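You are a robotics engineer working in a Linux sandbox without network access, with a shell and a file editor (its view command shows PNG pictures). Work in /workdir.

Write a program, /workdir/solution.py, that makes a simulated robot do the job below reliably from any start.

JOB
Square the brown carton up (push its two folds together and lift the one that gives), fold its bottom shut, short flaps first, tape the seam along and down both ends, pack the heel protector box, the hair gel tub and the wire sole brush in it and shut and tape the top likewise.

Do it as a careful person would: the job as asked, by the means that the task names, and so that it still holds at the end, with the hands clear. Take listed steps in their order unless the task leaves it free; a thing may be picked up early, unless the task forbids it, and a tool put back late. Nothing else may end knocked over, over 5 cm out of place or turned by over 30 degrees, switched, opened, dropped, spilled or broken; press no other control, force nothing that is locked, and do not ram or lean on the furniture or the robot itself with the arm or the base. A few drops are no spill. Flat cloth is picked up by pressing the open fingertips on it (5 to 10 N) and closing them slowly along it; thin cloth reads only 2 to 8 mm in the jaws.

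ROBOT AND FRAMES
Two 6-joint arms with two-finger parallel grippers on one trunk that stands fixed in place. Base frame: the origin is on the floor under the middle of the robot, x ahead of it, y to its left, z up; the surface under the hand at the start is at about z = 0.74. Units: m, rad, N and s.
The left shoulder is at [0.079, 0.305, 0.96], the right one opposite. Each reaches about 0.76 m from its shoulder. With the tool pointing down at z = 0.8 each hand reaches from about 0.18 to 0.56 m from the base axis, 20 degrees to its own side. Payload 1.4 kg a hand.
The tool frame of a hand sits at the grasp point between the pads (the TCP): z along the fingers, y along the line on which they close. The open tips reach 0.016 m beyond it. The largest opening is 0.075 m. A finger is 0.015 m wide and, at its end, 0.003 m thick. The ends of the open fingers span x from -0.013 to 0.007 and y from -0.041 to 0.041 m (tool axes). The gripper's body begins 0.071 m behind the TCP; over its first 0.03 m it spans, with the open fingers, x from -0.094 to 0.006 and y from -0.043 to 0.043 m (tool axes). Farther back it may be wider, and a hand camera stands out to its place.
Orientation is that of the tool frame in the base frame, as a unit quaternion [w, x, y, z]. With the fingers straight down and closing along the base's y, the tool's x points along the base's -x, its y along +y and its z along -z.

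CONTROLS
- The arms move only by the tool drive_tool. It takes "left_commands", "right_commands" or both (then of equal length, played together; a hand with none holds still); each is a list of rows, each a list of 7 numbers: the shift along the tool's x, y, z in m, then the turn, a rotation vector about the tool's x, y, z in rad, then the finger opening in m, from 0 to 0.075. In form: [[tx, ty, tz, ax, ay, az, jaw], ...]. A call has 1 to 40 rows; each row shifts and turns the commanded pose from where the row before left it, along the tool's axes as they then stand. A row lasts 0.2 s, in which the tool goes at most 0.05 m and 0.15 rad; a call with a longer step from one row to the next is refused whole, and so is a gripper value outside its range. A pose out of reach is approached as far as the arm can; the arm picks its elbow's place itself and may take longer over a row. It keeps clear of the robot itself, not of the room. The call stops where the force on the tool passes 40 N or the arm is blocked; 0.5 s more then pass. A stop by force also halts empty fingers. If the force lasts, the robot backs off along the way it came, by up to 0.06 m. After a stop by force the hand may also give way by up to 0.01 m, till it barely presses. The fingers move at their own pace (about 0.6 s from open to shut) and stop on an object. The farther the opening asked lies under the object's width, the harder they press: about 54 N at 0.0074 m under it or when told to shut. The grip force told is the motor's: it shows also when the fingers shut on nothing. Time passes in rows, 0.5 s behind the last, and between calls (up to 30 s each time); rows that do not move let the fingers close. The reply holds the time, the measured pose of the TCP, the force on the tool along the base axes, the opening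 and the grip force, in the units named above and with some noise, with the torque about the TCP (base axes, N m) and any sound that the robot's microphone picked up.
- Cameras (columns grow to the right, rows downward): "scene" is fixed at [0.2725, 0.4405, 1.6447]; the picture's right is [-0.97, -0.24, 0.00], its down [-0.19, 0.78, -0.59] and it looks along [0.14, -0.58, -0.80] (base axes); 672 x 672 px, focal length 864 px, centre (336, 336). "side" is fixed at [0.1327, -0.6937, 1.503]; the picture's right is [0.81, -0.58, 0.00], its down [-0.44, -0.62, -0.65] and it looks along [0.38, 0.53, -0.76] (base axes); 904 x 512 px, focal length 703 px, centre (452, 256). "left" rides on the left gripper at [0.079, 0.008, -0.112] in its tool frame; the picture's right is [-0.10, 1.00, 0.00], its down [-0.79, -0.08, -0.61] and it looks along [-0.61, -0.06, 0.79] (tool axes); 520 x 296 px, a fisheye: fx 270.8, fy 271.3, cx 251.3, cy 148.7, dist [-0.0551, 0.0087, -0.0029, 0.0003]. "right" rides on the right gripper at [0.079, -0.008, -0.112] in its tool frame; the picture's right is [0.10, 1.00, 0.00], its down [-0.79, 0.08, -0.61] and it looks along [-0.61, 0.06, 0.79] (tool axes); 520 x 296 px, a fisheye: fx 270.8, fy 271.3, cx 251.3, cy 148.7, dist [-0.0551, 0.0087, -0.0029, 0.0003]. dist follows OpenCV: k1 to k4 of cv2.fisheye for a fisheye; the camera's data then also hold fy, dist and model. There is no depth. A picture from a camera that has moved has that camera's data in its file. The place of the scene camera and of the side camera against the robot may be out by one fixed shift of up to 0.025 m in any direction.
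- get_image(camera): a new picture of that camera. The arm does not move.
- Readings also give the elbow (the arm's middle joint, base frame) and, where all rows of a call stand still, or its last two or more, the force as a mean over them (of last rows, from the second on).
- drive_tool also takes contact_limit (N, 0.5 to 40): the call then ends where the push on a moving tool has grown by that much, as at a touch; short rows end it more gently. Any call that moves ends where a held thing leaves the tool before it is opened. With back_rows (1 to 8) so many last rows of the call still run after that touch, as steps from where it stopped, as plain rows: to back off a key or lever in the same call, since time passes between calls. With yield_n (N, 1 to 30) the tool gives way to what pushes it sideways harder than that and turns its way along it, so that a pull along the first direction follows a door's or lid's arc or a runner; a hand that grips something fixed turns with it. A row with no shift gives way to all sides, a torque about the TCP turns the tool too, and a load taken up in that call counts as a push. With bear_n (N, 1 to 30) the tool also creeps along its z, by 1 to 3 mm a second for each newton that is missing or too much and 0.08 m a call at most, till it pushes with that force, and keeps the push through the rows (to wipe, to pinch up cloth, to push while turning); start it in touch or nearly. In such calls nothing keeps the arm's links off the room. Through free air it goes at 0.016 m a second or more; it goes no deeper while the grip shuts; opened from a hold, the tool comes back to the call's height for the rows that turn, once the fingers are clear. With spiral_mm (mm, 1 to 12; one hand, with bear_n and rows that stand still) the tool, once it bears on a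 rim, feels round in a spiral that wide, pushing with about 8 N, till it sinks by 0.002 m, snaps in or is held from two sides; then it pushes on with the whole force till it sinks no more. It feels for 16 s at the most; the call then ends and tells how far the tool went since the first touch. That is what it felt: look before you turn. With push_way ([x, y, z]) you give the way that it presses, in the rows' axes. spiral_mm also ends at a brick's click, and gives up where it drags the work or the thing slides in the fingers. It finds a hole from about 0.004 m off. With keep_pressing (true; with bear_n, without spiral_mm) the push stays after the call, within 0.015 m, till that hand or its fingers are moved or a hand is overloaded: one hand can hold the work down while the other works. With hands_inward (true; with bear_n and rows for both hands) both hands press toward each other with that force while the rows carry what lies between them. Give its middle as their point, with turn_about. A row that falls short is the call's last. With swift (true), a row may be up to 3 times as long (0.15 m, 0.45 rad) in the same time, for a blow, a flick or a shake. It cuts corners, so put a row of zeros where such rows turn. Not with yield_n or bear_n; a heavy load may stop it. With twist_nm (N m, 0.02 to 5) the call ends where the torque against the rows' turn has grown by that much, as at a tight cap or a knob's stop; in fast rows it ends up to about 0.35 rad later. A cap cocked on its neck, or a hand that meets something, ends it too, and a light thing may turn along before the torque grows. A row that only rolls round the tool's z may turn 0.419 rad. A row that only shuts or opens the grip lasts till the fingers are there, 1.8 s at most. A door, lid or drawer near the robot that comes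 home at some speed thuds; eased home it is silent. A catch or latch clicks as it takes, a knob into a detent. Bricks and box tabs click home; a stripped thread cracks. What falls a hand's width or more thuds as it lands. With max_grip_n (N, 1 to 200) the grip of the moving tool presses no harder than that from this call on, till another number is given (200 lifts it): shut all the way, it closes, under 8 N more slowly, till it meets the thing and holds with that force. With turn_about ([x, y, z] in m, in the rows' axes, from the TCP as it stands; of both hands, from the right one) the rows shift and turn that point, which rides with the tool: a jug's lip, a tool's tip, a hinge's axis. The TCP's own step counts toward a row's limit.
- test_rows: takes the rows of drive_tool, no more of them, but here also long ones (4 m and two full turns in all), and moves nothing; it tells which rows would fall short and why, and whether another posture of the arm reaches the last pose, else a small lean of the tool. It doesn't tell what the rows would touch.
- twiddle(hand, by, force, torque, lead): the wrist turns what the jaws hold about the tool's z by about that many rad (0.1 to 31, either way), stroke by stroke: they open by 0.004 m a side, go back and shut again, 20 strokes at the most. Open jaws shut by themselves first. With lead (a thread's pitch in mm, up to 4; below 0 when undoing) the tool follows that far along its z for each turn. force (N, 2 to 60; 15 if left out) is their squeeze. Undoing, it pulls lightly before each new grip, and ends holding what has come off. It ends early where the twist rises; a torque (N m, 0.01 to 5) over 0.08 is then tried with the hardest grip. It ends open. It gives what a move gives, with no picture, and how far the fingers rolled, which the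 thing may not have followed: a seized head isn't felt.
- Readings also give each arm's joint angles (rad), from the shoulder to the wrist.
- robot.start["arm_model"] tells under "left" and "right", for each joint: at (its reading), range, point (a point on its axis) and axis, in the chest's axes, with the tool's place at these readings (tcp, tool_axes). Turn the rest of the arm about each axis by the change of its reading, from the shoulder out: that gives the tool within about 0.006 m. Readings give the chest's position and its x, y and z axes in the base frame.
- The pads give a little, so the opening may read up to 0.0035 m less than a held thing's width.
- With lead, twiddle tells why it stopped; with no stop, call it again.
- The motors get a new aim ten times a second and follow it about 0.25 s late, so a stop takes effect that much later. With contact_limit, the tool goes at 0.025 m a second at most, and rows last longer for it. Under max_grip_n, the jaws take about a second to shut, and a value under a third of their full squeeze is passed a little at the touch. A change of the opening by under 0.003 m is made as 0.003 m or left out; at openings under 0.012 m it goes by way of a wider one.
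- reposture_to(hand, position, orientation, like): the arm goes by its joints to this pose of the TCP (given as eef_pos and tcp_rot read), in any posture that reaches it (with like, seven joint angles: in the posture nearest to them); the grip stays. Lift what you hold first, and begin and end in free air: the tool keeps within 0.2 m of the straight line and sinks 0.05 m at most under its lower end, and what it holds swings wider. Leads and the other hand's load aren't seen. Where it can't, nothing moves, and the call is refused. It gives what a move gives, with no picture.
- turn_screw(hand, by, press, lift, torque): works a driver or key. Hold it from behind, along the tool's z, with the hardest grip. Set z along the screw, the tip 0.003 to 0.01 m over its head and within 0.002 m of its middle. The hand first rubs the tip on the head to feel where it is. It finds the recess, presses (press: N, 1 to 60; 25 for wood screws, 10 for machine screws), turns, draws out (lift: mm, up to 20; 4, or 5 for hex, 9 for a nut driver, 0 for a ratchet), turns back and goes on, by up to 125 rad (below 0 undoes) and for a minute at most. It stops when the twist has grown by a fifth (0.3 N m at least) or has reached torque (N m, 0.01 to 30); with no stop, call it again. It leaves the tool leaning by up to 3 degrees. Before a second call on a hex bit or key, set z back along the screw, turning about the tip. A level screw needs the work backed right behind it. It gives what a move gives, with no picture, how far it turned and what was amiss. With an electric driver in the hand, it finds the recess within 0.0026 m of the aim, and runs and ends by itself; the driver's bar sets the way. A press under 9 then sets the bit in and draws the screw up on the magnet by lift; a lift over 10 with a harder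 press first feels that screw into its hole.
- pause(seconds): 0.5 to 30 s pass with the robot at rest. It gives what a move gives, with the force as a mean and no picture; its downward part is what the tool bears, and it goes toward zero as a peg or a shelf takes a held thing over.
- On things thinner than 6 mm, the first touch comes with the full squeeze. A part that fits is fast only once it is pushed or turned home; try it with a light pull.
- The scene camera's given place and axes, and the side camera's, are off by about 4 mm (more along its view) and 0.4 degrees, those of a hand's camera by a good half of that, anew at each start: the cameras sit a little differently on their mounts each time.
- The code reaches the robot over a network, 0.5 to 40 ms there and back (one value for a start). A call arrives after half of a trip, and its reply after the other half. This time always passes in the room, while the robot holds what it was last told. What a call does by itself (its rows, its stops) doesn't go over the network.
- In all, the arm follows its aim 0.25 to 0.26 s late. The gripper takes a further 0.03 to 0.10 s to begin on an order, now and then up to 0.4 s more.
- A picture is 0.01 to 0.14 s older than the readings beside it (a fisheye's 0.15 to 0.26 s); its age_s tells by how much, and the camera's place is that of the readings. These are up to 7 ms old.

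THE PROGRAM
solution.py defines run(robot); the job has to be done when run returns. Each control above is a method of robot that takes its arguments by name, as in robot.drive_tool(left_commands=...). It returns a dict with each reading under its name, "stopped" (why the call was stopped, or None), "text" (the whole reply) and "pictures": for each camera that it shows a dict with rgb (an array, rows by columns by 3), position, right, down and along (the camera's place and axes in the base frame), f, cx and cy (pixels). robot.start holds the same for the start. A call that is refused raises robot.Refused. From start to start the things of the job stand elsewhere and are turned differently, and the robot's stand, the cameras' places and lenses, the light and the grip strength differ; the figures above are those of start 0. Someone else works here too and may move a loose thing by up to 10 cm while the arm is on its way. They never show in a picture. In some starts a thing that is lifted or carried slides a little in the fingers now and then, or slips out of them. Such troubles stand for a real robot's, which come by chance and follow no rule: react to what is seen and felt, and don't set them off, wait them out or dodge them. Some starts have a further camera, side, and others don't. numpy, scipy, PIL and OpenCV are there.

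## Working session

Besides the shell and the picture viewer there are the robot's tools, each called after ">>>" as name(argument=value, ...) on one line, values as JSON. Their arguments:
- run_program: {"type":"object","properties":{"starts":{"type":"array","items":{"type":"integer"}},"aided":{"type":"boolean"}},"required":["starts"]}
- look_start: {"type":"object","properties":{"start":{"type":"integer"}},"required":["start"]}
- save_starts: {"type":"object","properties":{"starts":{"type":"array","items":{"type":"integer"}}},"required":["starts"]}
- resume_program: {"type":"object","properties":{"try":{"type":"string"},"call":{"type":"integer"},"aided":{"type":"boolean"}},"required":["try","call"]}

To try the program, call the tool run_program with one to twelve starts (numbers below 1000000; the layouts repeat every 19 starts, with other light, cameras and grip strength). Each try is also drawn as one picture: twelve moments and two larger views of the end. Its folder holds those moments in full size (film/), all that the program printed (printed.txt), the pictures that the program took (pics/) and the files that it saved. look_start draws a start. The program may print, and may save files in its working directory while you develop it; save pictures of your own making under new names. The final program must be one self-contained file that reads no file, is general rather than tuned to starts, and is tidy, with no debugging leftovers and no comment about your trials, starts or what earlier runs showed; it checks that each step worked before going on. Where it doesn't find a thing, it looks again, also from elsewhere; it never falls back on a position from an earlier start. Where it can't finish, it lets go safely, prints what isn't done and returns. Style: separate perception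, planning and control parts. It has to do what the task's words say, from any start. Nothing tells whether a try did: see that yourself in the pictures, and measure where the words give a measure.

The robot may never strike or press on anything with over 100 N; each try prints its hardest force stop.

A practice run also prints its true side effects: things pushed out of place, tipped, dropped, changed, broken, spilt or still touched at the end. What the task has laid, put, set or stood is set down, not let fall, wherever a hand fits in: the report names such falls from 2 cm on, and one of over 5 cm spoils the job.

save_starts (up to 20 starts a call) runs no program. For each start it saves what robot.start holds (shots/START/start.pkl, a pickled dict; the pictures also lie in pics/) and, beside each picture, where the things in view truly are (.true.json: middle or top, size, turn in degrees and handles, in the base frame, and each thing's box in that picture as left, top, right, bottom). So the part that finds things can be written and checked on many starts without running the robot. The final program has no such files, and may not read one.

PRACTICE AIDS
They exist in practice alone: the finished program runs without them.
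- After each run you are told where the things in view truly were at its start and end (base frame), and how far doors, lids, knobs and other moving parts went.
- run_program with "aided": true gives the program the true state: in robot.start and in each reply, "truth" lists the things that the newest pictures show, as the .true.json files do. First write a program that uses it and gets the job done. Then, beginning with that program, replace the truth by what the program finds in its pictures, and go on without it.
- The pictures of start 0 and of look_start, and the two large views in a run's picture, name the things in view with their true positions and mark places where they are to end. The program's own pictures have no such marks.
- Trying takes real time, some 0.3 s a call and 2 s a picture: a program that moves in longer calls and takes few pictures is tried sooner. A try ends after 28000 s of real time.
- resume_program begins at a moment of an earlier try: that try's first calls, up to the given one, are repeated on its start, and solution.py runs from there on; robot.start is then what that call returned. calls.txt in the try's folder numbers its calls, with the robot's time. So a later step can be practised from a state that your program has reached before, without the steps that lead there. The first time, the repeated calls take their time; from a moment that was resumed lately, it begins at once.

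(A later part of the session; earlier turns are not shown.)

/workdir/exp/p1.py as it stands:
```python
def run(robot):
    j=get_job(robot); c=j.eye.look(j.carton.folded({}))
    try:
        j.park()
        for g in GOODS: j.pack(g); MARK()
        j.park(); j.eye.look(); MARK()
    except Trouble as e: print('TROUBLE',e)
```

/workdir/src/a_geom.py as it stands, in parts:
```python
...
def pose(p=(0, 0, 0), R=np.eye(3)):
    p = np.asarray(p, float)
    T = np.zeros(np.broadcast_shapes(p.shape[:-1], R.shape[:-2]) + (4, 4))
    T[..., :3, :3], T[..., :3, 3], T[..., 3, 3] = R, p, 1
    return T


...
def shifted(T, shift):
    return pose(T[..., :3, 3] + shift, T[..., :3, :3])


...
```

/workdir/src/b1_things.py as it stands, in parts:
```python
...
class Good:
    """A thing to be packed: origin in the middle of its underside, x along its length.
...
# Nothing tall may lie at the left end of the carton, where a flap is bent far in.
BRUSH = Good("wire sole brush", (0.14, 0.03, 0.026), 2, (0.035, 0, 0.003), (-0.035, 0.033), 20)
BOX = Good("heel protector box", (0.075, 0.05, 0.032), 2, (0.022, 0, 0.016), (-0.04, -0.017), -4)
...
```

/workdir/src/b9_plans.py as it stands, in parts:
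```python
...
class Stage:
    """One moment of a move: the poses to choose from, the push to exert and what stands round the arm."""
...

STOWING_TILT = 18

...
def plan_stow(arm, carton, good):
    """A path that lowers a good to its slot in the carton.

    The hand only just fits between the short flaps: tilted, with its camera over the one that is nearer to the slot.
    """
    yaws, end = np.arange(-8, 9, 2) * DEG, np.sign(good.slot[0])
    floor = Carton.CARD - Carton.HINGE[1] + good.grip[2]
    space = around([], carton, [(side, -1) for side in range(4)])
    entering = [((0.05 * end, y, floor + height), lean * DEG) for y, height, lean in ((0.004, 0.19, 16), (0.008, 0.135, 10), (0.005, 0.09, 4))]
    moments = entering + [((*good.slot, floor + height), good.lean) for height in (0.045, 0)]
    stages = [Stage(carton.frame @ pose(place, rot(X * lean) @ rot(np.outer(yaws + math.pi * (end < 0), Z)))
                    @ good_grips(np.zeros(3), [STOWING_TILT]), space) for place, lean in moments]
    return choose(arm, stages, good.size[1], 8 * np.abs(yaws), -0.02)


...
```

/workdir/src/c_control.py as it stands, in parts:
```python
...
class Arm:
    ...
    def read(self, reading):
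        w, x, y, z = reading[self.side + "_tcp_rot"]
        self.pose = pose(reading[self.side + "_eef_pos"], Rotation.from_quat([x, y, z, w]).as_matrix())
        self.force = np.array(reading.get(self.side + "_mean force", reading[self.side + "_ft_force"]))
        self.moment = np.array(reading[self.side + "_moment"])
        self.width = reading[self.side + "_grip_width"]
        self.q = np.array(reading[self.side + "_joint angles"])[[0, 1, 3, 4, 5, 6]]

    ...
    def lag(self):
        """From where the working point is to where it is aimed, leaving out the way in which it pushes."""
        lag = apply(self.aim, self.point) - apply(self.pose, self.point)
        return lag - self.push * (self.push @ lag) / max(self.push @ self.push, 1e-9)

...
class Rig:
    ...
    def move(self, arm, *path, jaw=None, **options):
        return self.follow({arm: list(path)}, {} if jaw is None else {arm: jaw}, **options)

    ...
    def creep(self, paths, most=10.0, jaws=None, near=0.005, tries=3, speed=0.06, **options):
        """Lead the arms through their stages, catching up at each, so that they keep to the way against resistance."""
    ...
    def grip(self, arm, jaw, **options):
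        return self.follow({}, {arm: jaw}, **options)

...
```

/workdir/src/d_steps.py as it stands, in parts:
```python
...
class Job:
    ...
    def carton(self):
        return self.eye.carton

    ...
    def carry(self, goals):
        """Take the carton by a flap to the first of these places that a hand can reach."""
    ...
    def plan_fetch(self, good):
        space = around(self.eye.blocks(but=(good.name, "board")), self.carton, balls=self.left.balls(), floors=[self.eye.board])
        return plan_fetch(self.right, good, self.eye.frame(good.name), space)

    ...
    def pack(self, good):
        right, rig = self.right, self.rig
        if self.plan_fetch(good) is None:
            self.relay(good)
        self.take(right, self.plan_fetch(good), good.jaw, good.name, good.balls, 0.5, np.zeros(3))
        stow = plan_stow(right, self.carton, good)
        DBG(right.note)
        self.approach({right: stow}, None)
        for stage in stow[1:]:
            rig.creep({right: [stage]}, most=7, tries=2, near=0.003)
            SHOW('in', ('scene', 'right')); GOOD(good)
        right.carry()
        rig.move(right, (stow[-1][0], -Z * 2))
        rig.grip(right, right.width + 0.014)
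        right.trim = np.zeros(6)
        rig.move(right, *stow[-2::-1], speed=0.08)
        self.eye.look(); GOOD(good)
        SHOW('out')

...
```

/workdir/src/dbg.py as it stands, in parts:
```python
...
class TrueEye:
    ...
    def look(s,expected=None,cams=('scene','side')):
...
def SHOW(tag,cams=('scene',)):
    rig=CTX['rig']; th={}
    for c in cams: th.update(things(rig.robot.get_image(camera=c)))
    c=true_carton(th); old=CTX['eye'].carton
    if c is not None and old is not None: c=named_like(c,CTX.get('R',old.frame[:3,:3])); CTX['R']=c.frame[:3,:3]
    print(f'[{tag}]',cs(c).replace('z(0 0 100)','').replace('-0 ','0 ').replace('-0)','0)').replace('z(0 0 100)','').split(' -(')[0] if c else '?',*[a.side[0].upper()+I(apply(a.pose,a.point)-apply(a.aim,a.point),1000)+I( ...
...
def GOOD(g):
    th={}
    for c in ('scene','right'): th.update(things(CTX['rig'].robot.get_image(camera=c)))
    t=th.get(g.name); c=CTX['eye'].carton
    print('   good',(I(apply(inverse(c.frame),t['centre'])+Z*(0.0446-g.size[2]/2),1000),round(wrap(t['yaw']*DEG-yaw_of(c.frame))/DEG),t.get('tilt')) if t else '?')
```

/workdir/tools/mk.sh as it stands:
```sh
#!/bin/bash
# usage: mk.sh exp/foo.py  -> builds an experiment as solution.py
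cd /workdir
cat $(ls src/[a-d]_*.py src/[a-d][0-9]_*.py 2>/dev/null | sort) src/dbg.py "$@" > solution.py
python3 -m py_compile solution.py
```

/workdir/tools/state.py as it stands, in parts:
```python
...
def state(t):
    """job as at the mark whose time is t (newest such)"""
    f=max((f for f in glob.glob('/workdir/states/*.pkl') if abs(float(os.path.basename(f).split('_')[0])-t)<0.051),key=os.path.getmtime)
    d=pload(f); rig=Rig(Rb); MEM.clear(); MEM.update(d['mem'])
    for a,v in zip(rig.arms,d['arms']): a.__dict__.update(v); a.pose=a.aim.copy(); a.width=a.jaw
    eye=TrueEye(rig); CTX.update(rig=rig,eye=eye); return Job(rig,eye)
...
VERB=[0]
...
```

```bash
cd /workdir && cat src/dbg.py src/b0_camera.py; cat exp/s1.py; cat tools/state.py
```

```text
# ---- development helpers
import pickle, sys, os, json
np.set_printoptions(precision=4, suppress=True, linewidth=200)
MEM={}
import io
class _P(pickle.Pickler):
    def persistent_id(s,o): return o.__name__ if isinstance(o,type) and globals().get(o.__name__) is o and o.__module__==__name__ else None
    def reducer_override(s,o):
        if type(o).__module__==__name__ and not isinstance(o,type) and hasattr(o,'__dict__') and not callable(o): return (object.__new__,(type(o),),o.__dict__)
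        return NotImplemented
class _U(pickle.Unpickler):
    def persistent_load(s,n): return globals()[n]
def pdump(o,f):
    with open(f,'wb') as h: _P(h).dump(o)
def pload(f):
    with open(f,'rb') as h: return _U(h).load()
def _key(r):
    return '/workdir/states/'+'_'.join(str(v) for v in [r['time_s'],*r['left_eef_pos'],*r['right_eef_pos']])+'.pkl'
def mark(rig,tag=''):
    """remember the bookkeeping so that a try can be resumed here"""
    rig.rest(); MEM['n']=rig.robot.n
    pdump(dict(arms=[{k:v for k,v in a.__dict__.items() if k not in ('kin','body','pose','force','moment','width','q')} for a in rig.arms],mem=MEM),_key(rig.reply))
    print('MARK',tag,'t',rig.reply['time_s'],'call',rig.robot.n)
class Counter:
    def __init__(s,r): s._r=r; s.n=0; s.start=r.start; s.Refused=r.Refused
    def __getattr__(s,k):
        f=getattr(s._r,k)
        def g(**kw):
            s.n+=1
            return f(**kw)
        return g
def get_rig(robot):
    robot=Counter(robot)
    rig=Rig(robot, robot.start.get('arm_model') or pickle.load(open('/workdir/shots/0/start.pkl','rb'))['arm_model'])
    r=robot.start; now=np.array([r['time_s'],*r['left_eef_pos'],*r['right_eef_pos']])
    cand=sorted((np.linalg.norm((np.array(f[:-4].split('_'),float)-now)*([0.002]+[1]*6)),-os.path.getmtime('/workdir/states/'+f),f) for f in os.listdir('/workdir/states'))
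    if r['time_s']>0: print('resume at',now,'nearest',cand[0][0])
    if r['time_s']>0 and cand[0][0]<0.03:
        d=pload('/workdir/states/'+cand[0][2])
        if 'arms' in d:
            for a,v in zip(rig.arms,d['arms']): a.__dict__.update(v)
        else:
            for a,t,j in zip(rig.arms,d['told'],d['jaw']): a.told=t; a.aim=t; a.jaw=j
        MEM.update(d['mem']); robot.n=MEM.get('n',0)
    return rig
def tip_pose(p,R):
    return pose(np.array(p)-0.016*R[:,2],R)
def flat_frame(th):
    c=th['brown carton']
    return pose([c['centre'][0],c['centre'][1],0.74],rot(Z*c['yaw']*DEG))
def things(reply):
    t=reply.get('truth')
    if t is None: return {}
    if isinstance(t,dict): t=t.get('things',t)
    return {x['name']:x for x in t}
def tr(rig, names=None):
    th=things(rig.reply)
    out=[]
    c=th.get('brown carton')
    w=th.get('brown carton left wall') or th.get('brown carton right wall')
    if w and w['now']>60: out.append(box_str(th))
    elif c: out.append(f"C{c['centre']} y{c['yaw']:.0f} t{c['tilt']}".replace(', ',' '))
    g=lambda n: f"{th['brown carton '+n]['now']:.0f}" if 'brown carton '+n in th else '?'
    if th:
        out.append('W '+g('left wall')+' '+g('right wall'))
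        for e in ('bottom','top'): out.append(e[0]+' '+' '.join(g(f'{s} {e} flap') for s in ('left','right','front','back')))
    for n in names or []:
        if n in th: out.append(f"{n.split()[-1]} {th[n]['centre']} y{th[n]['yaw']} t{th[n].get('tilt')}".replace(', ',' '))
    return '|'.join(out)
def I(v,k=1): return '('+' '.join(f'{x*k:.0f}' for x in v)+')'
def st(rig, tag, arms=None, names=None):
    s=f"[{tag}] "
    for a in (rig.arms if arms is None else arms):
        d=a.pose[:3,3]-a.aim[:3,3]
        s+=f"{a.side[0].upper()}{I(a.pose[:3,3],1000)} lag{I(d,1000)} F{I(a.force)} "
    extra=''
    print(s+tr(rig,names), ('STOP '+str(rig.reply['stopped'])[:80]) if rig.reply.get('stopped') else '', extra or '')
_n=[0]
def snap(rig, tag, *cams):
    for c in cams:
        r=rig.robot.get_image(camera=c)
        if 'truth' in r: rig.reply=dict(rig.reply, truth=r['truth'])
        p=r['pictures'][c]
        _n[0]+=1
        cv2.imwrite(f"s{_n[0]:03d}_{tag}_{c}.png", p['rgb'][:,:,::-1])
        pickle.dump(dict(pic=p, truth=things(r), q={a.side:a.q for a in rig.arms}, pose={a.side:a.pose for a in rig.arms}), open(f"s{_n[0]:03d}_{tag}_{c}.pkl",'wb'))

LOG=[]
_follow=Rig.follow
def _logged(self,*a,**k):
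    for arm,p in a[0].items():
        m=min(arm.kin.margin(arm.loaded(*(s if isinstance(s,tuple) else (s,NO_FORCE)))) for s in p)
        if m<0.01: print('!!MARGIN',arm.side,round(m,3))
    r=_follow(self,*a,**k)
    extra=[l for l in self.reply['text'].split('\n') if not l.startswith(('time_s','left_','right_','chest','left joints allow','right joints allow')) and 'stops so far' not in l]
    if extra: print('  <'+' | '.join(extra).replace('heard: ','').replace('; the commanded pose is now the measured one','').replace('stopped in ','')[:150]+'>',end='')
    LOG.append(dict(t=self.reply['time_s'],stop=r,truth=things(self.reply),**{x.side:dict(told=x.told.copy(),aim=x.aim.copy(),text=self.reply['text'],pose=x.pose.copy(),q=x.q.copy(),F=x.force.copy(),M=x.moment.copy(),w=x.width) for x in self.arms}))
    with open('log.pkl','ab') as f: pickle.dump(LOG[-1],f)
    return r
Rig.follow=_logged
def load_log(d):
    out=[]
    with open(d+'/log.pkl','rb') as f:
        while True:
            try: out.append(pickle.load(f))
            except EOFError: return out

def true_carton(th,nan=False):
    NAMES={0:'right',1:'front',2:'left',3:'back'}
    g=lambda n: th.get('brown carton'+n)
    w=g(' left wall') or g(' right wall')
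    ang=w['now'] if w else 180-g(' back wall')['now'] if g(' back wall') else 90
    c=Carton(np.eye(4),(ang-90)*DEG); A=[];B=[]
    for s,n in NAMES.items():
        t=g('' if n=='front' else f' {n} wall')
        if t: A.append(apply(c.wall(s),[0,0.0018,0])); B.append(t['centre'])
        for e,en in ((-1,'bottom'),(1,'top')):
            t=g(f' {n} {en} flap')
            if t: A.append(c.flap(s,e)[:3,3]); B.append(t['pivot']); c.flaps[e][s]=t['now']*DEG
            elif nan: c.flaps[e][s]=np.nan
    A=np.array(A);B=np.array(B)
    if len(A)<3: return None
    R=Rotation.align_vectors(B-B.mean(0),A-A.mean(0))[0].as_matrix()
    c.frame=pose(B.mean(0)-R@A.mean(0),R)
    return c
def box_str(th):
    c=true_carton(th)
    return '?' if c is None else f"box{I(c.frame[:3,3],1000)} yaw{yaw_of(c.frame)/DEG:.0f} up{I(c.frame[:3,2],100)}"
def true_blocks(th, carton=True, skip=()):
    out=[]
    for n,t in th.items():
        if 'size' in t and 'centre' in t and not n.startswith('brown') and n not in skip:
            out.append(Block(pose(t['centre'],rot(Z*t['yaw']*DEG)),t['size']))
    if carton and true_carton(th): out+=list(true_carton(th).panels().values())
    return out
def see(rig,cams=('scene','side')):
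    """merge what the fixed cameras truly show into MEM['th']"""
    th={k:v for k,v in MEM.get('th',{}).items() if not k.startswith('brown')}
    for c in cams:
        try: th.update(things(rig.robot.get_image(camera=c)))
        except rig.robot.Refused: pass
    MEM['th']=th; rig.reply=dict(rig.reply,truth=list(th.values()))
    return th
def why(arm,stages,jaw,k=3):
    """which stage, ball and block bind the best reachable candidates"""
    m=np.min([arm.margin(s.poses,s.push) for s in stages],0); ok=np.flatnonzero(m>0.05)
    if not len(ok): print('no reach; best',m.max(),[round(float(arm.margin(s.poses,s.push).max()),2) for s in stages]); return
    B=[arm.body.balls(arm.kin.joints(s.poses[ok]),arm.held(jaw)) for s in stages]
    room=np.array([s.space.room(b) for s,b in zip(stages,B)])
    for j in np.argsort(-room.min(0))[:k]:
        i=room[:,j].argmin(); d=stages[i].space.distances(B[i][j][2:]); w=np.unravel_index(d.argmin(),d.shape)
        print(' z',I(stages[i].poses[ok[j]][:3,2],100),'x',I(stages[i].poses[ok[j]][:3,0],100),'rooms',I(room[:,j],1000),'ball,block',int(w[0]),int(w[1]),I([d.min()],1000))

def named_like(c,R):
    z180=lambda c: Carton(c.frame@pose(R=rot(Z*math.pi)),c.skew,{e:np.roll(c.flaps[e],2) for e in (-1,1)})
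    return max((c,c.flipped(),z180(c),z180(c.flipped())),key=lambda k:np.trace(k.frame[:3,:3].T@R))
def true_sheet(th):
    F=flat_frame(th); return Carton.lying(F[0,3],F[1,3],yaw_of(F),88*DEG)
def cs(c): return f"c{I(c.frame[:3,3],1000)} yaw{yaw_of(c.frame)/DEG:.0f} z{I(c.frame[:3,2],100)} sk{c.skew/DEG:.0f} +{I(c.flaps[1]/DEG)} -{I(c.flaps[-1]/DEG)}"

class TrueEye:
    """stands in for perception while the steps are developed"""
    def __init__(s,rig):
        s.rig=rig; s.carton=None; s.th={}
        if 'eye' in MEM: s.__dict__.update(MEM['eye'])
        else: s.th.update(things(rig.robot.start))
    def save(s): MEM['eye']={k:v for k,v in s.__dict__.items() if k!='rig'}
    def look(s,expected=None,cams=('scene','side')):
        th={}
        for c in cams:
            try: th.update(things(s.rig.robot.get_image(camera=c)))
            except s.rig.robot.Refused: pass
        old=expected or s.carton; CTX.pop('R',None); s.th={k:v for k,v in s.th.items() if not k.startswith('brown')}; s.th.update(th)
        c=true_carton(th,True)
        if c is not None:
            if old is None: old=true_sheet(th)
            s.carton=named_like(c,old.frame[:3,:3])
            for e in (-1,1): s.carton.flaps[e]=np.where(np.isnan(s.carton.flaps[e]),old.flaps[e],s.carton.flaps[e])
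        s.save(); return s.carton
    NAMES={'gun':'red tape gun','board':'goods board',**{g.name:g.name for g in GOODS}}
    held=()
    def frame(s,name): t=s.th[s.NAMES[name]]; return pose(t['centre']-Z*t['size'][2]/2*(name not in ('gun','board')),rot(Z*t['yaw']*DEG))
    @property
    def board(s): return Block(s.frame('board'),(0.17,0.22,0.008))
    @property
    def gun(s): return s.frame('gun')
    def blocks(s,but=()):
        out=true_blocks(s.th,False,[s.NAMES.get(n) for n in (*but,'gun',*s.held)])
        return out+(Gun.blocks(s.gun) if 'gun' not in (*but,*s.held) and 'red tape gun' in s.th else [])
    def lift(s,name): s.look(); s.held=(*s.held,name); s.save(); return s.frame(name)
    def set_down(s,name,goal):
        s.held=tuple(n for n in s.held if n!=name); s.look(); print('set',name,I(s.frame(name)[:3,3]-goal[:3,3],1000),round(wrap(yaw_of(s.frame(name))-yaw_of(goal))/DEG),'tilt',s.th[s.NAMES[name]].get('tilt'))
    def see_held(s,name,T):
        s.look(); t=s.th[s.NAMES[name]]; c=np.array(t['centre']); d=unit(c-t['handles'][0]); e=unit(-T[:3,:3]@vec(-0.095,-0.0177,0))
        print('held off',I((c-T[:3,3])@s.carton.frame[:3,:3],1000),I(np.cross(e,d)@s.carton.frame[:3,:3]/DEG)); return pose(c,rot(np.cross(e,d))@T[:3,:3])

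CTX={}
def DBG(*a): print(*a)
def MARK(): mark(CTX['rig'])
def SHOW(tag,cams=('scene',)):
    rig=CTX['rig']; th={}
    for c in cams: th.update(things(rig.robot.get_image(camera=c)))
    c=true_carton(th); old=CTX['eye'].carton
    if c is not None and old is not None: c=named_like(c,CTX.get('R',old.frame[:3,:3])); CTX['R']=c.frame[:3,:3]
    print(f'[{tag}]',cs(c).replace('z(0 0 100)','').replace('-0 ','0 ').replace('-0)','0)').replace('z(0 0 100)','').split(' -(')[0] if c else '?',*[a.side[0].upper()+I(apply(a.pose,a.point)-apply(a.aim,a.point),1000)+I(a.force) for a in rig.arms])
def get_job(robot):
    rig=get_rig(robot); eye=TrueEye(rig); CTX.update(rig=rig,eye=eye); return Job(rig,eye)
def ROLLER():
    R=CTX['rig'].right; c=CTX['eye'].carton
    print(I((apply(R.pose,R.point)-apply(R.aim,R.point))@c.frame[:3,:3],1000)+I(R.force@c.frame[:3,:3]),end=' ')
def GOOD(g):
    th={}
    for c in ('scene','right'): th.update(things(CTX['rig'].robot.get_image(camera=c)))
    t=th.get(g.name); c=CTX['eye'].carton
    print('   good',(I(apply(inverse(c.frame),t['centre'])+Z*(0.0446-g.size[2]/2),1000),round(wrap(t['yaw']*DEG-yaw_of(c.frame))/DEG),t.get('tilt')) if t else '?')


# =============================================================================
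# Perception
# =============================================================================

class View:
    """One picture with the camera that took it."""

    def __init__(self, picture, name=""):
        self.name = name
        self.rgb = np.ascontiguousarray(picture["rgb"])
        self.height, self.width = self.rgb.shape[:2]
        turn = np.column_stack([picture["right"], picture["down"], picture["along"]])
        self.pose = pose(picture["position"], Rotation.from_matrix(turn).as_matrix())
        self.focal = vec(picture["f"], picture.get("fy", picture["f"]))
        self.centre = vec(picture["cx"], picture["cy"]) - 0.5
        self.dist = np.array(picture["dist"]) if picture.get("model") == "fisheye" else None

    @property
    def place(self):
        return self.pose[:3, 3]

    def _bent(self, angle):
        a2 = angle * angle
        k = self.dist
        return angle * (1 + a2 * (k[0] + a2 * (k[1] + a2 * (k[2] + a2 * k[3]))))

    def project(self, points):
        p = (np.asarray(points, float) - self.place) @ self.pose[:3, :3]
        if self.dist is None:
            return p[..., :2] / np.maximum(p[..., 2:], 1e-6) * self.focal + self.centre
        r = np.maximum(np.linalg.norm(p[..., :2], axis=-1, keepdims=True), 1e-9)
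        angle = np.minimum(np.arctan2(r, p[..., 2:]), 1.7)
        return p[..., :2] / r * self._bent(angle) * self.focal + self.centre

    def rays(self, pixels):
        d = (np.asarray(pixels, float) - self.centre) / self.focal
        if self.dist is None:
            p = np.concatenate([d, np.ones_like(d[..., :1])], -1)
            p /= np.linalg.norm(p, axis=-1, keepdims=True)
        else:
            r = np.maximum(np.linalg.norm(d, axis=-1, keepdims=True), 1e-9)
            angle = r.copy()
            for _ in range(8):
                angle = angle + (r - self._bent(angle))
            p = np.concatenate([d / r * np.sin(angle), np.cos(angle)], -1)
        return p @ self.pose[:3, :3].T

    def on_level(self, pixels, z):
        """Where the pixels' rays meet the level plane at that height."""
        d = self.rays(pixels)
        return self.place + d * ((z - self.place[2]) / np.minimum(d[..., 2:], -1e-6))

    def inside(self, pixels, border=0):
        return ((pixels[..., 0] >= border) & (pixels[..., 0] <= self.width - 1 - border)
                & (pixels[..., 1] >= border) & (pixels[..., 1] <= self.height - 1 - border))

    def sample(self, image, points):
        """The image's values at a two-dimensional array of points in space."""
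        pixels = np.clip(self.project(points), -9, 4000).astype(np.float32)
        return cv2.remap(image, pixels[..., 0], pixels[..., 1], cv2.INTER_LINEAR)
def go(rig,eye,paths,jaw):
    for a,p in paths.items(): rig.travel(a,p[0][0],[TABLE_TOP]+eye.blocks()+list(eye.carton.panels().values()),jaw=jaw)
    for a in paths: rig.settle(a)
def cut(paths,i,j=None): return {a:p[i:j] for a,p in paths.items()}
def run(robot):
    rig=get_rig(robot); L,R=rig.arms; eye=TrueEye(rig); c=eye.look(); print(cs(c))
    p=plan_squeeze(L,R,c,eye.blocks(),0.005,33*DEG); print(L.note,R.note); rig.follow({},{L:SHUT,R:0.005}); go(rig,eye,p,None)
    def show(tag):
        c=eye.look(('scene',)); print(tag,f'open {90-c.skew/DEG:.0f} tilt {c.frame[2,0]/DEG:.0f} AB {np.linalg.norm(apply(L.pose,TIP)-apply(R.pose,TIP))*1000:.0f} L',I(apply(L.pose,TIP)-apply(L.aim,TIP),1000),I(L.force),'R',I(apply(R.pose,TIP)-apply(R.aim,TIP),1000),I(R.force),I(c.foot[:2],1000),round(c.foot[2]/DEG))
    for i in range(1,15): rig.follow(cut(p,i,i+1),speed=0.06); show(i)
    if eye.carton.skew>60*DEG: return
    mark(rig)
    rig.move(R,p[R][15]); rig.move(L,(L.aim,NO_FORCE),shifted(p[L][0][0],-c.frame[:3,0]*0.06+Z*0.03),speed=0.1); show('L off')
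    for s in p[R][16:]: rig.move(R,s,speed=0.06); show('o')
    rig.move(R,shifted(R.aim,Z*0.04+c.frame[:3,0]*0.02)); rig.rest(3); show('end'); mark(rig)
exec(open('/workdir/tools/layouts.py').read().split("if __name__")[0])
import time
class Rb: start=start(0)
def state(t):
    """job as at the mark whose time is t (newest such)"""
    f=max((f for f in glob.glob('/workdir/states/*.pkl') if abs(float(os.path.basename(f).split('_')[0])-t)<0.051),key=os.path.getmtime)
    d=pload(f); rig=Rig(Rb); MEM.clear(); MEM.update(d['mem'])
    for a,v in zip(rig.arms,d['arms']): a.__dict__.update(v); a.pose=a.aim.copy(); a.width=a.jaw
    eye=TrueEye(rig); CTX.update(rig=rig,eye=eye); return Job(rig,eye)
_choose=choose
VERB=[0]
def choose(arm,stages,jaw,cost=0.0,least=0.0):
    p=_choose(arm,stages,jaw,cost,least)
    if p is None and VERB[0]: print(arm.side); why(arm,stages,jaw,1)
    return p
```

```bash
cd /workdir && cat src/a_geom.py src/b8_space.py; cat tmp/t6.py; ls runs | tail -3; cat runs/084_start0/printed.txt 2>/dev/null | head -50
```

```text
import math

import cv2
import numpy as np
from scipy import ndimage, optimize
from scipy.spatial.transform import Rotation

# =============================================================================
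# Geometry
# =============================================================================

X, Y, Z = np.eye(3)
DEG = math.pi / 180


def vec(*v):
    return np.array(v, float)


def unit(v):
    v = np.asarray(v, float)
    return v / np.linalg.norm(v, axis=-1, keepdims=True)


def wrap(a):
    return (a + math.pi) % (2 * math.pi) - math.pi


def rot(turn):
    """The matrix of a rotation vector, or a stack of them."""
    turn = np.asarray(turn, float)
    if turn.ndim == 1:
        return cv2.Rodrigues(turn)[0]
    return Rotation.from_rotvec(turn.reshape(-1, 3)).as_matrix().reshape(*turn.shape, 3)


def rotvec(R):
    return Rotation.from_matrix(R).as_rotvec()


def pose(p=(0, 0, 0), R=np.eye(3)):
    p = np.asarray(p, float)
    T = np.zeros(np.broadcast_shapes(p.shape[:-1], R.shape[:-2]) + (4, 4))
    T[..., :3, :3], T[..., :3, 3], T[..., 3, 3] = R, p, 1
    return T


def inverse(T):
    R = np.swapaxes(T[..., :3, :3], -1, -2)
    return pose(-(R @ T[..., :3, 3:])[..., 0], R)


def apply(T, points):
    """Points moved by a pose; a stack of poses gives a stack of results."""
    points = np.asarray(points, float)
    shift = T[..., :3, 3] if points.ndim == 1 else T[..., None, :3, 3]
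    return points @ np.swapaxes(T[..., :3, :3], -1, -2) + shift


def shifted(T, shift):
    return pose(T[..., :3, 3] + shift, T[..., :3, :3])


def turn_about(point, turn):
    R = rot(turn)
    return pose(point - R @ point, R)


def blend(A, B, s):
    turn = rotvec(A[:3, :3].T @ B[:3, :3])
    return pose((1 - s) * A[:3, 3] + s * B[:3, 3], A[:3, :3] @ rot(s * turn))


def gap(A, B):
    """Distance and angle between two poses."""
    return (float(np.linalg.norm(A[:3, 3] - B[:3, 3])),
            float(np.linalg.norm(rotvec(A[:3, :3].T @ B[:3, :3]))))


def yaw_of(T):
    return math.atan2(T[1, 0], T[0, 0])


def axes(z, y):
    """Tool axes with the fingers along z, closing along y as nearly as can be."""
    z = unit(z)
    x = unit(np.cross(y, z))
    return np.stack(np.broadcast_arrays(x, np.cross(z, x), z), -1)


def hand(yaw=0.0, pitch=0.0, lean=0.0):
    """Fingers down, facing yaw; then their tips swung forward (pitch) and to the left (lean)."""
    return rot(Z * yaw) @ rot(X * lean) @ rot(-Y * pitch) @ np.diag([-1.0, 1.0, -1.0])


class Kinematics:
    """Closed-form model of one arm, with the measures that the robot tells."""

    def __init__(self, model, chest):
        used = [0, 1, 3, 4, 5, 6]
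        self.at = np.array(model["at"])[used]
        self.limits = np.array(model["range"])[used]
        self.points = np.array(model["point"])[used] + chest
        self.axes = np.array([unit(a) for a in np.array(model["axis"])[used]])
        self.twists = np.zeros((6, 4, 4))
        self.twists[:, :3, :3] = np.cross(np.eye(3), self.axes[:, None])
        self.twists[:, :3, 3] = np.cross(self.points, self.axes)
        self.home = pose(np.array(model["tcp"]) + chest,
                         Rotation.from_matrix(np.array(model["tool_axes"]).T).as_matrix())
        base, shoulder, elbow, wrist, _, roll = self.points
        along = self.home[:3, 2]
        centre = roll + along * ((self.points[4] - roll) @ along)
        self.centre = apply(inverse(self.home), centre)
        self.base = base
        self.shoulder = (np.linalg.norm((shoulder - base)[:2]), shoulder[2])
        self.links = [np.linalg.norm(b - a) for a, b in ((shoulder, elbow), (elbow, wrist), (wrist, centre))]
        self.signs, self.zero = np.ones(6), np.zeros(6)
        angles = self._angles(self.home)[0]
        for i in range(6):
            moved = self.forward(self.at + 0.05 * np.eye(6)[i])
            self.signs[i] = np.sign(self._angles(moved)[0][i] - angles[i])
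        self.zero = self.at - self.signs * angles

    def frames(self, q):
        """The rigid motion of every link away from the posture of the model."""
        turns = (q - self.at)[..., None, None]
        steps = np.eye(4) + np.sin(turns) * self.twists + (1 - np.cos(turns)) * (self.twists @ self.twists)
        for i in range(1, 6):
            steps[..., i, :, :] = steps[..., i - 1, :, :] @ steps[..., i, :, :]
        return steps

    def forward(self, q):
        return self.frames(q)[..., -1, :, :] @ self.home

    def jacobian(self, q, point):
        """Six columns: how a point on the tool shifts (top) and the tool turns (bottom) with each joint."""
        frames = self.frames(q)
        axis = (frames[..., :3, :3] @ self.axes[:, :, None])[..., 0]
        on_axis = (frames[..., :3, :3] @ self.points[:, :, None])[..., 0] + frames[..., :3, 3]
        return np.swapaxes(np.concatenate([np.cross(axis, point[..., None, :] - on_axis), axis], -1), -1, -2)

    def _angles(self, T):
        """Angles of the links in the arm's plane, and how much stretch is left (m)."""
        centre = apply(T, self.centre) - self.base * vec(1, 1, 0)
        heading = np.arctan2(centre[..., 1], centre[..., 0])
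        local = rot(-heading[..., None] * Z) @ T[..., :3, :3]
        x, z = local[..., 0], local[..., 2]
        third = np.arctan2(z[..., 0], z[..., 2]) % (2 * math.pi)
        swing = np.arcsin(np.clip(z[..., 1], -1, 1))
        normal = np.cos(third)[..., None] * X - np.sin(third)[..., None] * Z
        roll = np.arctan2((np.cross(normal, x) * z).sum(-1), (normal * x).sum(-1))
        a, b, c = self.links
        r = np.hypot(centre[..., 0], centre[..., 1]) - self.shoulder[0] - c * np.sin(third)
        h = centre[..., 2] - self.shoulder[1] - c * np.cos(third)
        d = np.hypot(r, h)
        bend = np.arccos(np.clip((d * d - a * a - b * b) / (2 * a * b), -1, 1))
        first = np.arctan2(r, h) - np.arctan2(b * np.sin(bend), a + b * np.cos(bend))
        return np.stack([heading, first, bend, wrap(third - first - bend), swing, roll], -1), a + b - d

    def joints(self, T):
        return self.zero + self.signs * self._angles(T)[0]

    def slack(self, q):
        """How far (rad) a posture is from the nearest joint limit, or from a straight elbow."""
        return np.minimum(np.minimum(q - self.limits[:, 0], self.limits[:, 1] - q).min(-1), q[..., 2] - 0.3)

    def margin(self, T):
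        """The slack at a tool pose; below 0 the pose is out of reach."""
        angles, stretch = self._angles(T)
        return np.minimum(self.slack(self.zero + self.signs * angles), 50 * stretch - 0.1)


# =============================================================================
# Planning: the room that the arms need
# =============================================================================

class Body:
    """The links and the hand of one arm as balls: rows of x, y, z and radius."""

    UPRIGHT = vec(0, 0, math.pi / 2, 0, math.pi / 2, 0)
    # Link, and the ball's place ahead of and above the shoulder in the upright posture.
    LINKS = [(0, -0.02, -0.055, 0.06), (0, 0, 0, 0.05), (1, 0, 0.09, 0.04), (1, 0, 0.18, 0.04), (1, 0, 0.264, 0.052), (2, 0.05, 0.315, 0.048),
             (2, 0.11, 0.324, 0.036), (2, 0.155, 0.324, 0.036), (2, 0.2, 0.324, 0.036), (2, 0.245, 0.324, 0.046),
             (3, 0.315, 0.372, 0.038), (4, 0.319, 0.324, 0.038)]
    PALM = ([(-0.044, 0, -0.128, 0.033), (0.08, 0, -0.114, 0.018), (0.045, 0, -0.12, 0.008), (0.015, 0, -0.125, 0.008)]
            + [(x, y, -0.084, 0.019) for x in (-0.077, -0.044, -0.011) for y in (-0.026, 0, 0.026)]
            + [(-0.088, y, -0.076, 0.009) for y in (-0.037, -0.012, 0.012, 0.037)])
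    FINGER = np.array([(-0.003, 0.002, 0.011, 0.005), (-0.0035, 0.0025, 0.0055, 0.006), (-0.004, 0.003, 0.0, 0.007),
                       (-0.006, 0.004, -0.0075, 0.008), (-0.008, 0.005, -0.015, 0.009), (-0.0085, 0.006, -0.024, 0.01),
                       (-0.009, 0.007, -0.033, 0.011), (-0.026, 0.007, -0.036, 0.011), (-0.0105, 0.008, -0.045, 0.012),
                       (-0.012, 0.009, -0.056, 0.013), (-0.04, 0.009, -0.056, 0.013), (-0.068, 0.009, -0.06, 0.013)])
    FIXED = 2  # so many of the first balls stay where they are
    ENDS = 14  # so many of the last balls are the slim ends of the two fingers
    GUARD = vec(*[0.008] * 10, 0.026, 0.01)  # the robot keeps its links so much farther from the other arm

    def __init__(self, kin):
        self.kin = kin
        back = [inverse(T) for T in kin.frames(self.UPRIGHT)]
        shoulder = apply(inverse(back[0]), kin.points[1])
        self.owner = [link[0] for link in self.LINKS]
        self.centres = np.array([(*apply(back[i], shoulder + vec(x, 0, z)), 1) for i, x, z, _ in self.LINKS])
        self.radii = [link[3] for link in self.LINKS]

    def hand(self, jaw):
        fingers = np.stack([(self.FINGER + vec(0, jaw / 2, 0, 0)) * vec(1, s, 1, 1) for s in (1, -1)], 1)
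        return np.vstack([self.PALM, fingers[::-1].reshape(-1, 4)])

    def balls(self, q, held):
        """The arm's balls in a posture, followed by those that ride on the tool."""
        frames = self.kin.frames(q)
        links = (frames[..., self.owner, :, :] @ self.centres[:, :, None])[..., 0]
        links[..., 3] = self.radii
        return np.concatenate([links, placed(frames[..., -1, :, :] @ self.kin.home, held)], -2)


def placed(T, balls):
    balls = np.asarray(balls, float).reshape(-1, 4)
    centres = apply(T, balls[:, :3])
    return np.concatenate([centres, np.broadcast_to(balls[:, 3:], centres.shape[:-1] + (1,))], -1)


def guarded(balls):
    """An arm's balls as large as the other arm has to take them."""
    balls = balls.copy()
    balls[..., :len(Body.GUARD), 3] += Body.GUARD
    return balls


def apart(a, b):
    """The least distance between two sets of balls."""
    p, q = a[..., :3], b[..., :3]
    squares = (p * p).sum(-1)[..., None] + (q * q).sum(-1)[..., None, :] - 2 * p @ np.swapaxes(q, -1, -2)
    return (np.sqrt(np.maximum(squares, 0)) - a[..., :, None, 3] - b[..., None, :, 3]).min((-1, -2))


class Obstacles:
    """Blocks to keep clear of, blocks that the fingertips may touch, and perhaps the other arm's balls."""

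    ARM_GAP = 0.006

    def __init__(self, blocks, balls=None, touched=()):
        self.count = len(blocks)
        blocks = [*blocks, *touched]
        back = inverse(np.array([b.frame for b in blocks]))
        self.turns, self.shifts = back[:, :3, :3].reshape(-1, 3).T, back[:, :3, 3].ravel()
        self.halves = np.array([b.half for b in blocks]).ravel()
        self.balls = balls

    def distances(self, balls):
        """Rows for the balls, columns for the blocks."""
        d = np.abs(balls[..., :3] @ self.turns + self.shifts) - self.halves
        x, y, z = d[..., 0::3], d[..., 1::3], d[..., 2::3]
        outside = np.sqrt(np.maximum(x, 0) ** 2 + np.maximum(y, 0) ** 2 + np.maximum(z, 0) ** 2)
        d = outside + np.minimum(np.maximum(np.maximum(x, y), z), 0) - balls[..., 3:]
        d[..., -Body.ENDS:, self.count:] = np.inf
        return d

    def room(self, balls):
        room = self.distances(balls[..., Body.FIXED:, :]).min((-1, -2))
        return room if self.balls is None else np.minimum(room, apart(guarded(balls), self.balls) - self.ARM_GAP)


def find_route(body, held, obstacles, start, goal, wanted=0.03):
    """Postures that lead from one posture to another with room to spare, or None."""
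    kin = body.kin
    low, high = np.minimum(kin.limits[:, 0] + 0.1, np.minimum(start, goal)), np.maximum(kin.limits[:, 1] - 0.1, np.maximum(start, goal))
    low[2] = min(0.5, start[2], goal[2])
    weights = vec(0.45, 0.45, 0.35, 0.2, 0.17, 0.08)
    ends = [(q, obstacles.room(body.balls(q, held)) - 0.002) for q in (start, goal)]
    rng = np.random.default_rng(0)

    def length(a, b):
        return np.linalg.norm((a - b) * weights, axis=-1)

    def fits(q):
        need = min(wanted, *(room + 0.15 * length(q, end) for end, room in ends))
        balls = body.balls(q, held)
        return obstacles.room(balls) >= need and np.linalg.norm(balls[len(body.LINKS) - 1, :2] - kin.base[:2]) > 0.1

    def clear(a, b):
        count = math.ceil(length(a, b) / 0.012)
        return all(fits(a + (b - a) * k / count) for k in rng.permutation(count) + 1)

    def chain(tree, i):
        return [] if i is None else chain(tree, tree[1][i]) + [tree[0][i]]

    if clear(start, goal):
        return [start, goal]
    trees = [([start], [None]), ([goal], [None])]
    for attempt in range(1500):
        (nodes, parents), (others, _) = trees[attempt % 2], trees[1 - attempt % 2]
        spread = 0.25 + attempt / 1000
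        target = np.clip(start + rng.uniform(-0.1, 1.1) * (goal - start) + rng.normal(0, spread, 6), low, high)
        near = int(length(np.array(nodes), target).argmin())
        q = nodes[near] + (target - nodes[near]) * min(1.0, rng.uniform(0.04, 0.2) / max(length(nodes[near], target), 1e-9))
        if not clear(nodes[near], q):
            continue
        nodes.append(q)
        parents.append(near)
        meet = int(length(np.array(others), q).argmin())
        if clear(q, others[meet]):
            i, j = (len(nodes) - 1, meet) if attempt % 2 == 0 else (meet, len(nodes) - 1)
            route = chain(trees[0], i) + chain(trees[1], j)[::-1]
            break
    else:
        return None
    for _ in range(40):
        i, j = sorted(rng.integers(0, len(route) - 1, 2))
        a, b = (route[k] + rng.uniform() * (route[k + 1] - route[k]) for k in (i, j))
        if i < j and clear(a, b):
            route = route[:i + 1] + [a, b] + route[j + 1:]
    short = [0]
    while short[-1] < len(route) - 1:
        short.append(next(k for k in range(len(route) - 1, short[-1], -1)
                          if k == short[-1] + 1 or clear(route[short[-1]], route[k])))
    return [route[k] for k in short]
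exec(open('/workdir/tools/state.py').read())
j=state(426.7); c=j.carton; L,R=j.rig.arms
c=c.standing(0.46,-0.22,-58*DEG); sp=around([],c,[(s,-1) for s in range(4)])
for name,x,y,h,jaw,leans in (('box',-0.028,-0.017,0.018,0.05,(-4,0,5)),('tub',0.062,-0.017,0.022,0.054,(-4,0,5)),('brush+',0.028,0.035,0.003,0.03,(14,18,22)),('brush-',-0.025,0.035,0.003,0.03,(14,18,22))):
    for lean in leans:
        print(name,lean,end=': ')
        for a in (6,9,12,15):
            T=c.frame@pose((x,y,-0.0446+h),rot(X*lean*DEG)@rot(Z*math.pi*(x<0)))@good_grips(np.zeros(3),[a])[0]
            d=sp.distances(R.body.balls(R.kin.joints(T),R.held(jaw))).min(1)
            print(a,I([d[2:12].min(),d[13:16].min(),min(d[12],d[16:29].min()),d[29:-14].min()],1000),end=' ')
        print()
082_start0
083_start0
084_start0
resume at [426.7      0.2592   0.4382   0.9992   0.2382  -0.5474   0.9965] nearest 0.0005196152422706593
took wire sole brush 0.0293 (-37 -8 12)
(0.3, -0.0191, -0.0191)
[in] c(467 -230 790) yaw-55  sk0 +(0 1 1 1) L(-1 -2 -1)(1 0 -0) R(0 -0 -1)(-8 -1 -2)
   good ('(-16 11 132)', -171, 8)
[in] c(467 -230 790) yaw-55  sk0 +(0 1 1 1) L(-1 -2 -1)(2 0 -0) R(-1 -0 1)(6 0 0)
   good ('(-17 8 88)', -172, 6)
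[in] c(473 -229 790) yaw-53  sk0 +(0 0 1 1) L(-1 -2 -1)(1 -1 2) R(1 1 -1)(4 -0 -1)
   good ('(-5 35 41)', -171, 16)
  <the right forearm leant on something, up to 4 N>  <the right forearm leant on something, up to 9 N>[in] c(481 -219 792) yaw-58 z(1 -1 100) sk0 +(0 1 1 0) L(-1 -2 -1)(1 0 0) R(12 1 14)(-2 0 6)
   good ('(2 45 14)', -171, 18)
  <the right forearm leant on something, up to 19 N>  <the right forearm leant on something, up to 25 N>  <the right forearm leant on something, up to 14 N>   good ('(3 28 2)', -165, 0)
[out] c(482 -219 790) yaw-59  sk0 +(0 1 1 -2) L(-1 -2 -1)(1 0 0) R(-0 1 -3)(2 -0 -0)
MARK  t 455.2 call 434
took heel protector box 0.0499 (-28 -13 22)
(0.33, -0.0101, -0.0094)
[in] c(482 -219 790) yaw-59  sk0 +(0 1 1 -2) L(-1 -2 -1)(0 -0 0) R(-0 -0 -1)(-3 -0 -1)
   good ('(-26 6 139)', -178, 5)
[in] c(482 -219 790) yaw-59  sk0 +(0 1 1 -2) L(-1 -2 -1)(1 1 -1) R(-1 -0 2)(1 0 0)
   good ('(-27 3 97)', -179, 8)
[in] c(482 -219 790) yaw-59  sk0 +(0 1 1 -2) L(-1 -2 -1)(0 0 0) R(0 2 -1)(-8 2 0)
   good ('(-19 -15 50)', -179, 15)
  <the right forearm leant on something, up to 7 N>[in] c(482 -219 790) yaw-59  sk0 +(0 1 1 -2) L(-1 -2 -1)(1 -1 -0) R(5 2 23)(-1 -2 14)
   good ('(-18 -11 32)', -178, 13)
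  <the right forearm leant on something, up to 8 N>  <the right forearm leant on something, up to 11 N>  <the right forearm leant on something, up to 11 N>   good ('(-18 -24 10)', -157, 27)
[out] c(478 -219 790) yaw-61  sk0 +(0 1 1 -1) L(-1 -2 -1)(0 -0 -1) R(-2 3 -4)(8 0 1)
MARK  t 483.6 call 476
took hair gel tub 0.0526 (-8 4 33)
(0.24, -0.0114, -0.0114)
[in] c(478 -219 790) yaw-61  sk0 +(0 1 1 -1) L(-2 -2 -0)(1 0 -0) R(-1 -0 2)(-2 -2 0)
   good ('(46 5 140)', -135, 11)
[in] c(478 -219 790) yaw-61  sk0 +(0 1 1 -1) L(-2 -1 -0)(1 1 0) R(1 -0 1)(-6 -2 -1)
   good ('(46 5 95)', -135, 5)
[in] c(478 -219 790) yaw-61  sk0 +(0 1 1 -1) L(-2 -2 -0)(0 0 1) R(-0 1 -1)(3 2 -2)
   good ('(52 -17 49)', -135, 4)
  <the right forearm leant on something, up to 4 N>[in] c(478 -219 790) yaw-61  sk0 +(0 0 1 -1) L(-2 -2 -0)(0 1 -0) R(6 2 5)(-0 0 1)
   good ('(54 -10 11)', -134, 2)
  <the right forearm leant on something, up to 7 N>  <the right forearm leant on something, up to 7 N>  <the right forearm leant on something, up to 6 N>   good ('(50 -9 2)', -135, 0)
[out] c(470 -222 790) yaw-59  sk0 +(0 -2 1 -1) L(-2 -2 -0)(2 0 -0) R(-2 2 -4)(6 1 2)
MARK  t 514.6 call 518
MARK  t 523.0 call 523
```

```bash
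cd /workdir && python3 - <<'E'
import re
p='src/b1_things.py'; s=open(p).read()
i=s.index('BRUSH = Good(')
s=s[:i]+'''BOX = Good("heel protector box", (0.075, 0.05, 0.032), 2, (0.012, 0, 0.018), (-0.028, -0.017), -1)
TUB = Good("hair gel tub", (0.054, 0.054, 0.037), 24, (0, 0, 0.022), (0.062, -0.017), -2)
BRUSH = Good("wire sole brush", (0.14, 0.03, 0.026), 2, (0.02, 0, 0.003), (0.028, 0.035), 18)
GOODS = (BOX, TUB, BRUSH)
'''
open(p,'w').write(s)
p='src/b9_plans.py'; s=open(p).read()
s=s.replace("STOWING_TILT = 18","STOWING_TILT = 12")
s=s.replace("for height in (0.045, 0)]\n    stages = [Stage(carton.frame @ pose(place","for height in (0.045, 0.03, 0.018, 0.008, 0)]\n    stages = [Stage(carton.frame @ pose(place")
open(p,'w').write(s)
p='src/d_steps.py'; s=open(p).read()
i=s.index("        for stage in stow[1:]:"); k=s.index("        self.eye.look(); GOOD(good)")
s=s[:i]+'''        rig.creep({right: stow[1:4]}, most=6, tries=2, near=0.003)
        SHOW('in', ('scene', 'right')); GOOD(good)
        for stage in stow[4:]:
            rig.move(right, stage, speed=0.05)
            if right.lag[2] < -0.007 or "leant" in rig.reply["text"]:
                rig.move(right, shifted(right.aim, -Z * min(0, right.lag[2] + 0.002)))
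                break
        SHOW('down', ('scene', 'right')); GOOD(good)
        right.carry()
        rig.grip(right, right.width + 0.014)
        rig.move(right, *stow[3::-1], speed=0.08)
        right.trim = np.zeros(6)
'''+s[k:]
open(p,'w').write(s)
E
cat > tmp/t7.py <<'E'
exec(open('/workdir/tools/state.py').read())
j=state(426.7); c=j.carton; L,R=j.rig.arms; VERB[0]=1
for g in GOODS:
    p=plan_stow(R,c,g); print(g.name,p is not None,R.note)
    print('fetch',j.plan_fetch(g) is not None, R.note)
E
tools/mk.sh exp/p1.py && python3 tmp/t7.py
```

```text
heel protector box True (0.38, 0.0001, 0.0002)
fetch True (0.12, 0.0218, 0.0218)
hair gel tub True (0.08, -0.0011, -0.001)
fetch True (0.33, 0.016, 0.0293)
wire sole brush True (0.1, -0.0001, -0.0)
fetch True (0.33, 0.0048, 0.011)
```

>>> resume_program(try="084_start0", call=389, aided=true)

```text
start 0: the program ran to its end; ended at 524 s after 111 calls; force stops 0; side effects: none; picture: runs/085_start0/film.png
truly, at the start (base frame, m): brown carton middle [0.43, -0.27, 0.742], turned -58.0 degrees; heel protector box middle [0.326, 0.103, 0.764], turned -165.0 degrees; brown carton inside top [0.394, -0.292, 0.808], turned -58.0 degrees; hair gel tub middle [0.406, 0.044, 0.766], turned -168.0 degrees; wire sole brush middle [0.383, -0.042, 0.761], turned -171.0 degrees; brown carton front bottom flap middle [0.361, -0.312, 0.742], turned to 0.0 degrees (shut 90.0, open 0.0); brown carton left bottom flap middle [0.346, -0.28, 0.748], turned to 0.0 degrees (shut 90.0, open 0.0); brown carton back bottom flap middle [0.429, -0.423, 0.75], turned to 0.0 degrees (shut 90.0, open 0.0); brown carton left wall middle [0.412, -0.24, 0.748], turned to 2.0 degrees (shut 90.0, open 0.0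); brown carton back wall middle [0.498, -0.381, 0.75], turned to 178.0 degrees (shut 90.0, open 0.0); brown carton left top flap middle [0.478, -0.199, 0.748], turned to 0.0 degrees (shut 90.0, open 0.0); brown carton front top flap middle [0.499, -0.227, 0.742], turned to 0.0 degrees (shut 90.0, open 0.0); brown carton back top flap middle [0.567, -0.338, 0.75], turned to 0.0 degrees (shut 90.0, open 0.0); red tape gun middle [0.46, -0.673, 0.769], turned 5.0 degrees; goods board middle [0.366, 0.038, 0.744], turned -168.0 degrees; carton leaflet middle [0.785, -0.317, 0.873], turned -107.0 degrees
truly, at the end (base frame, m): brown carton middle [0.512, -0.203, 0.79], turned -57.0 degrees; heel protector box middle [0.44, -0.235, 0.762], turned 116.0 degrees; hair gel tub middle [0.483, -0.307, 0.766], turned 19.0 degrees; wire sole brush middle [0.499, -0.226, 0.76], turned -58.0 degrees; red tape gun middle [0.396, -0.612, 0.769], turned 30.0 degrees; brown carton back top flap middle [0.401, -0.276, 0.871], turned to 0.4 degrees (shut 90.0, open 0.0); brown carton right top flap middle [0.513, -0.325, 0.867], turned to -1.3 degrees (shut 90.0, open 0.0); brown carton back wall middle [0.401, -0.276, 0.79], turned to 90.1 degrees (shut 90.0, open 0.0); brown carton right wall middle [0.512, -0.325, 0.79], turned to 89.9 degrees (shut 90.0, open 0.0); brown carton back bottom flap middle [0.428, -0.258, 0.742], turned to 90.0 degrees (shut 90.0, open 0.0); brown carton right bottom flap middle [0.494, -0.297, 0.745], turned to 89.7 degrees (shut 90.0, open 0.0); brown carton left top flap middle [0.401, -0.155, 0.867], turned to 1.2 degrees (shut 90.0, open 0.0)
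truly, parts that move: brown carton front bottom flap turns from 90 (shut) to 0 (open) degrees: 0 at the start, 0 to 90.2 on the way, 90.1 at the end; brown carton left bottom flap turns from 90 (shut) to 0 (open) degrees: 0 at the start, 0 to 89.8 on the way, 89.7 at the end; brown carton back bottom flap turns from 90 (shut) to 0 (open) degrees: 0 at the start, 0 to 90.1 on the way, 90 at the end; brown carton left wall turns from 90 (shut) to 0 (open) degrees: 2 at the start, 2 to 89.9 on the way, 89.9 at the end; brown carton back wall turns from 90 (shut) to 0 (open) degrees: 178 at the start, 90.1 to 178 on the way, 90.1 at the end; brown carton left top flap turns from 90 (shut) to 0 (open) degrees: 0 at the start, 0 to 1.2 on the way, 1.2 at the end; brown carton front top flap turns from 90 (shut) to 0 (open) degrees: 0 at the start, -1 to 1.3 on the way, -1 at the end; brown carton back top flap turns from 90 (shut) to 0 (open) degrees: 0 at the start, 0 to 1 on the way, 0.4 at the end
resume at [426.7      0.2592   0.4382   0.9992   0.2382  -0.5474   0.9965] nearest 0.0005196152422706593
took heel protector box 0.048 (-18 -13 31)
(0.38, -0.0127, -0.012)
[in] c(467 -230 790) yaw-55  sk0 +(0 1 1 1) L(-1 -2 -1)(0 -0 0) R(1 2 1)(1 0 2)
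   good ('(-19 -15 51)', -180, 8)
[down] c(467 -230 791) yaw-55 z(1 0 100) sk0 +(0 0 1 1) L(-1 -2 -1)(-0 1 -0) R(9 1 6)(0 0 2)
   good ('(-13 -10 12)', -180, 6)
   good ('(-11 -9 1)', -180, 3)
[out] c(461 -233 790) yaw-55  sk0 +(0 0 1 1) L(-1 -2 -1)(0 0 0) R(1 -2 -5)(0 0 -2)
MARK  t 457.2 call 427
took hair gel tub 0.0526 (-7 -1 35)
(0.07, -0.0121, -0.0121)
[in] c(460 -234 790) yaw-55  sk0 +(0 0 1 1) L(-1 -1 -1)(-0 -0 0) R(1 1 -1)(-2 -1 -0)
   good ('(69 -17 50)', 75, 4)
[down] c(459 -234 790) yaw-55  sk0 +(0 0 1 1) L(-1 -1 -1)(1 -0 -0) R(0 -1 1)(4 1 -2)
   good ('(70 -18 6)', 75, 5)
   good ('(70 -15 2)', 76, 0)
[out] c(451 -239 790) yaw-55  sk0 +(0 -1 1 0) L(-1 -1 -1)(1 1 -0) R(-1 -3 -3)(3 2 0)
MARK  t 486.8 call 462
took wire sole brush 0.0293 (-23 -7 17)
(0.06, -0.0116, -0.0083)
[in] c(455 -242 790) yaw-55  sk0 +(-1 -1 1 0) L(-2 -1 -0)(0 0 0) R(-1 1 0)(6 0 -2)
   good ('(11 30 41)', -2, 17)
[down] c(454 -242 790) yaw-55  sk0 +(-1 -1 1 0) L(-2 -1 -0)(1 -0 -0) R(8 4 5)(2 -0 -2)
   good ('(14 39 31)', -2, 20)
   good ('(12 43 2)', -1, 0)
[out] c(456 -239 790) yaw-57  sk0 +(-1 -1 1 0) L(-2 -1 -0)(-0 0 -0) R(-2 0 -5)(-4 -1 -3)
MARK  t 516.6 call 495
MARK  t 524.2 call 500
```

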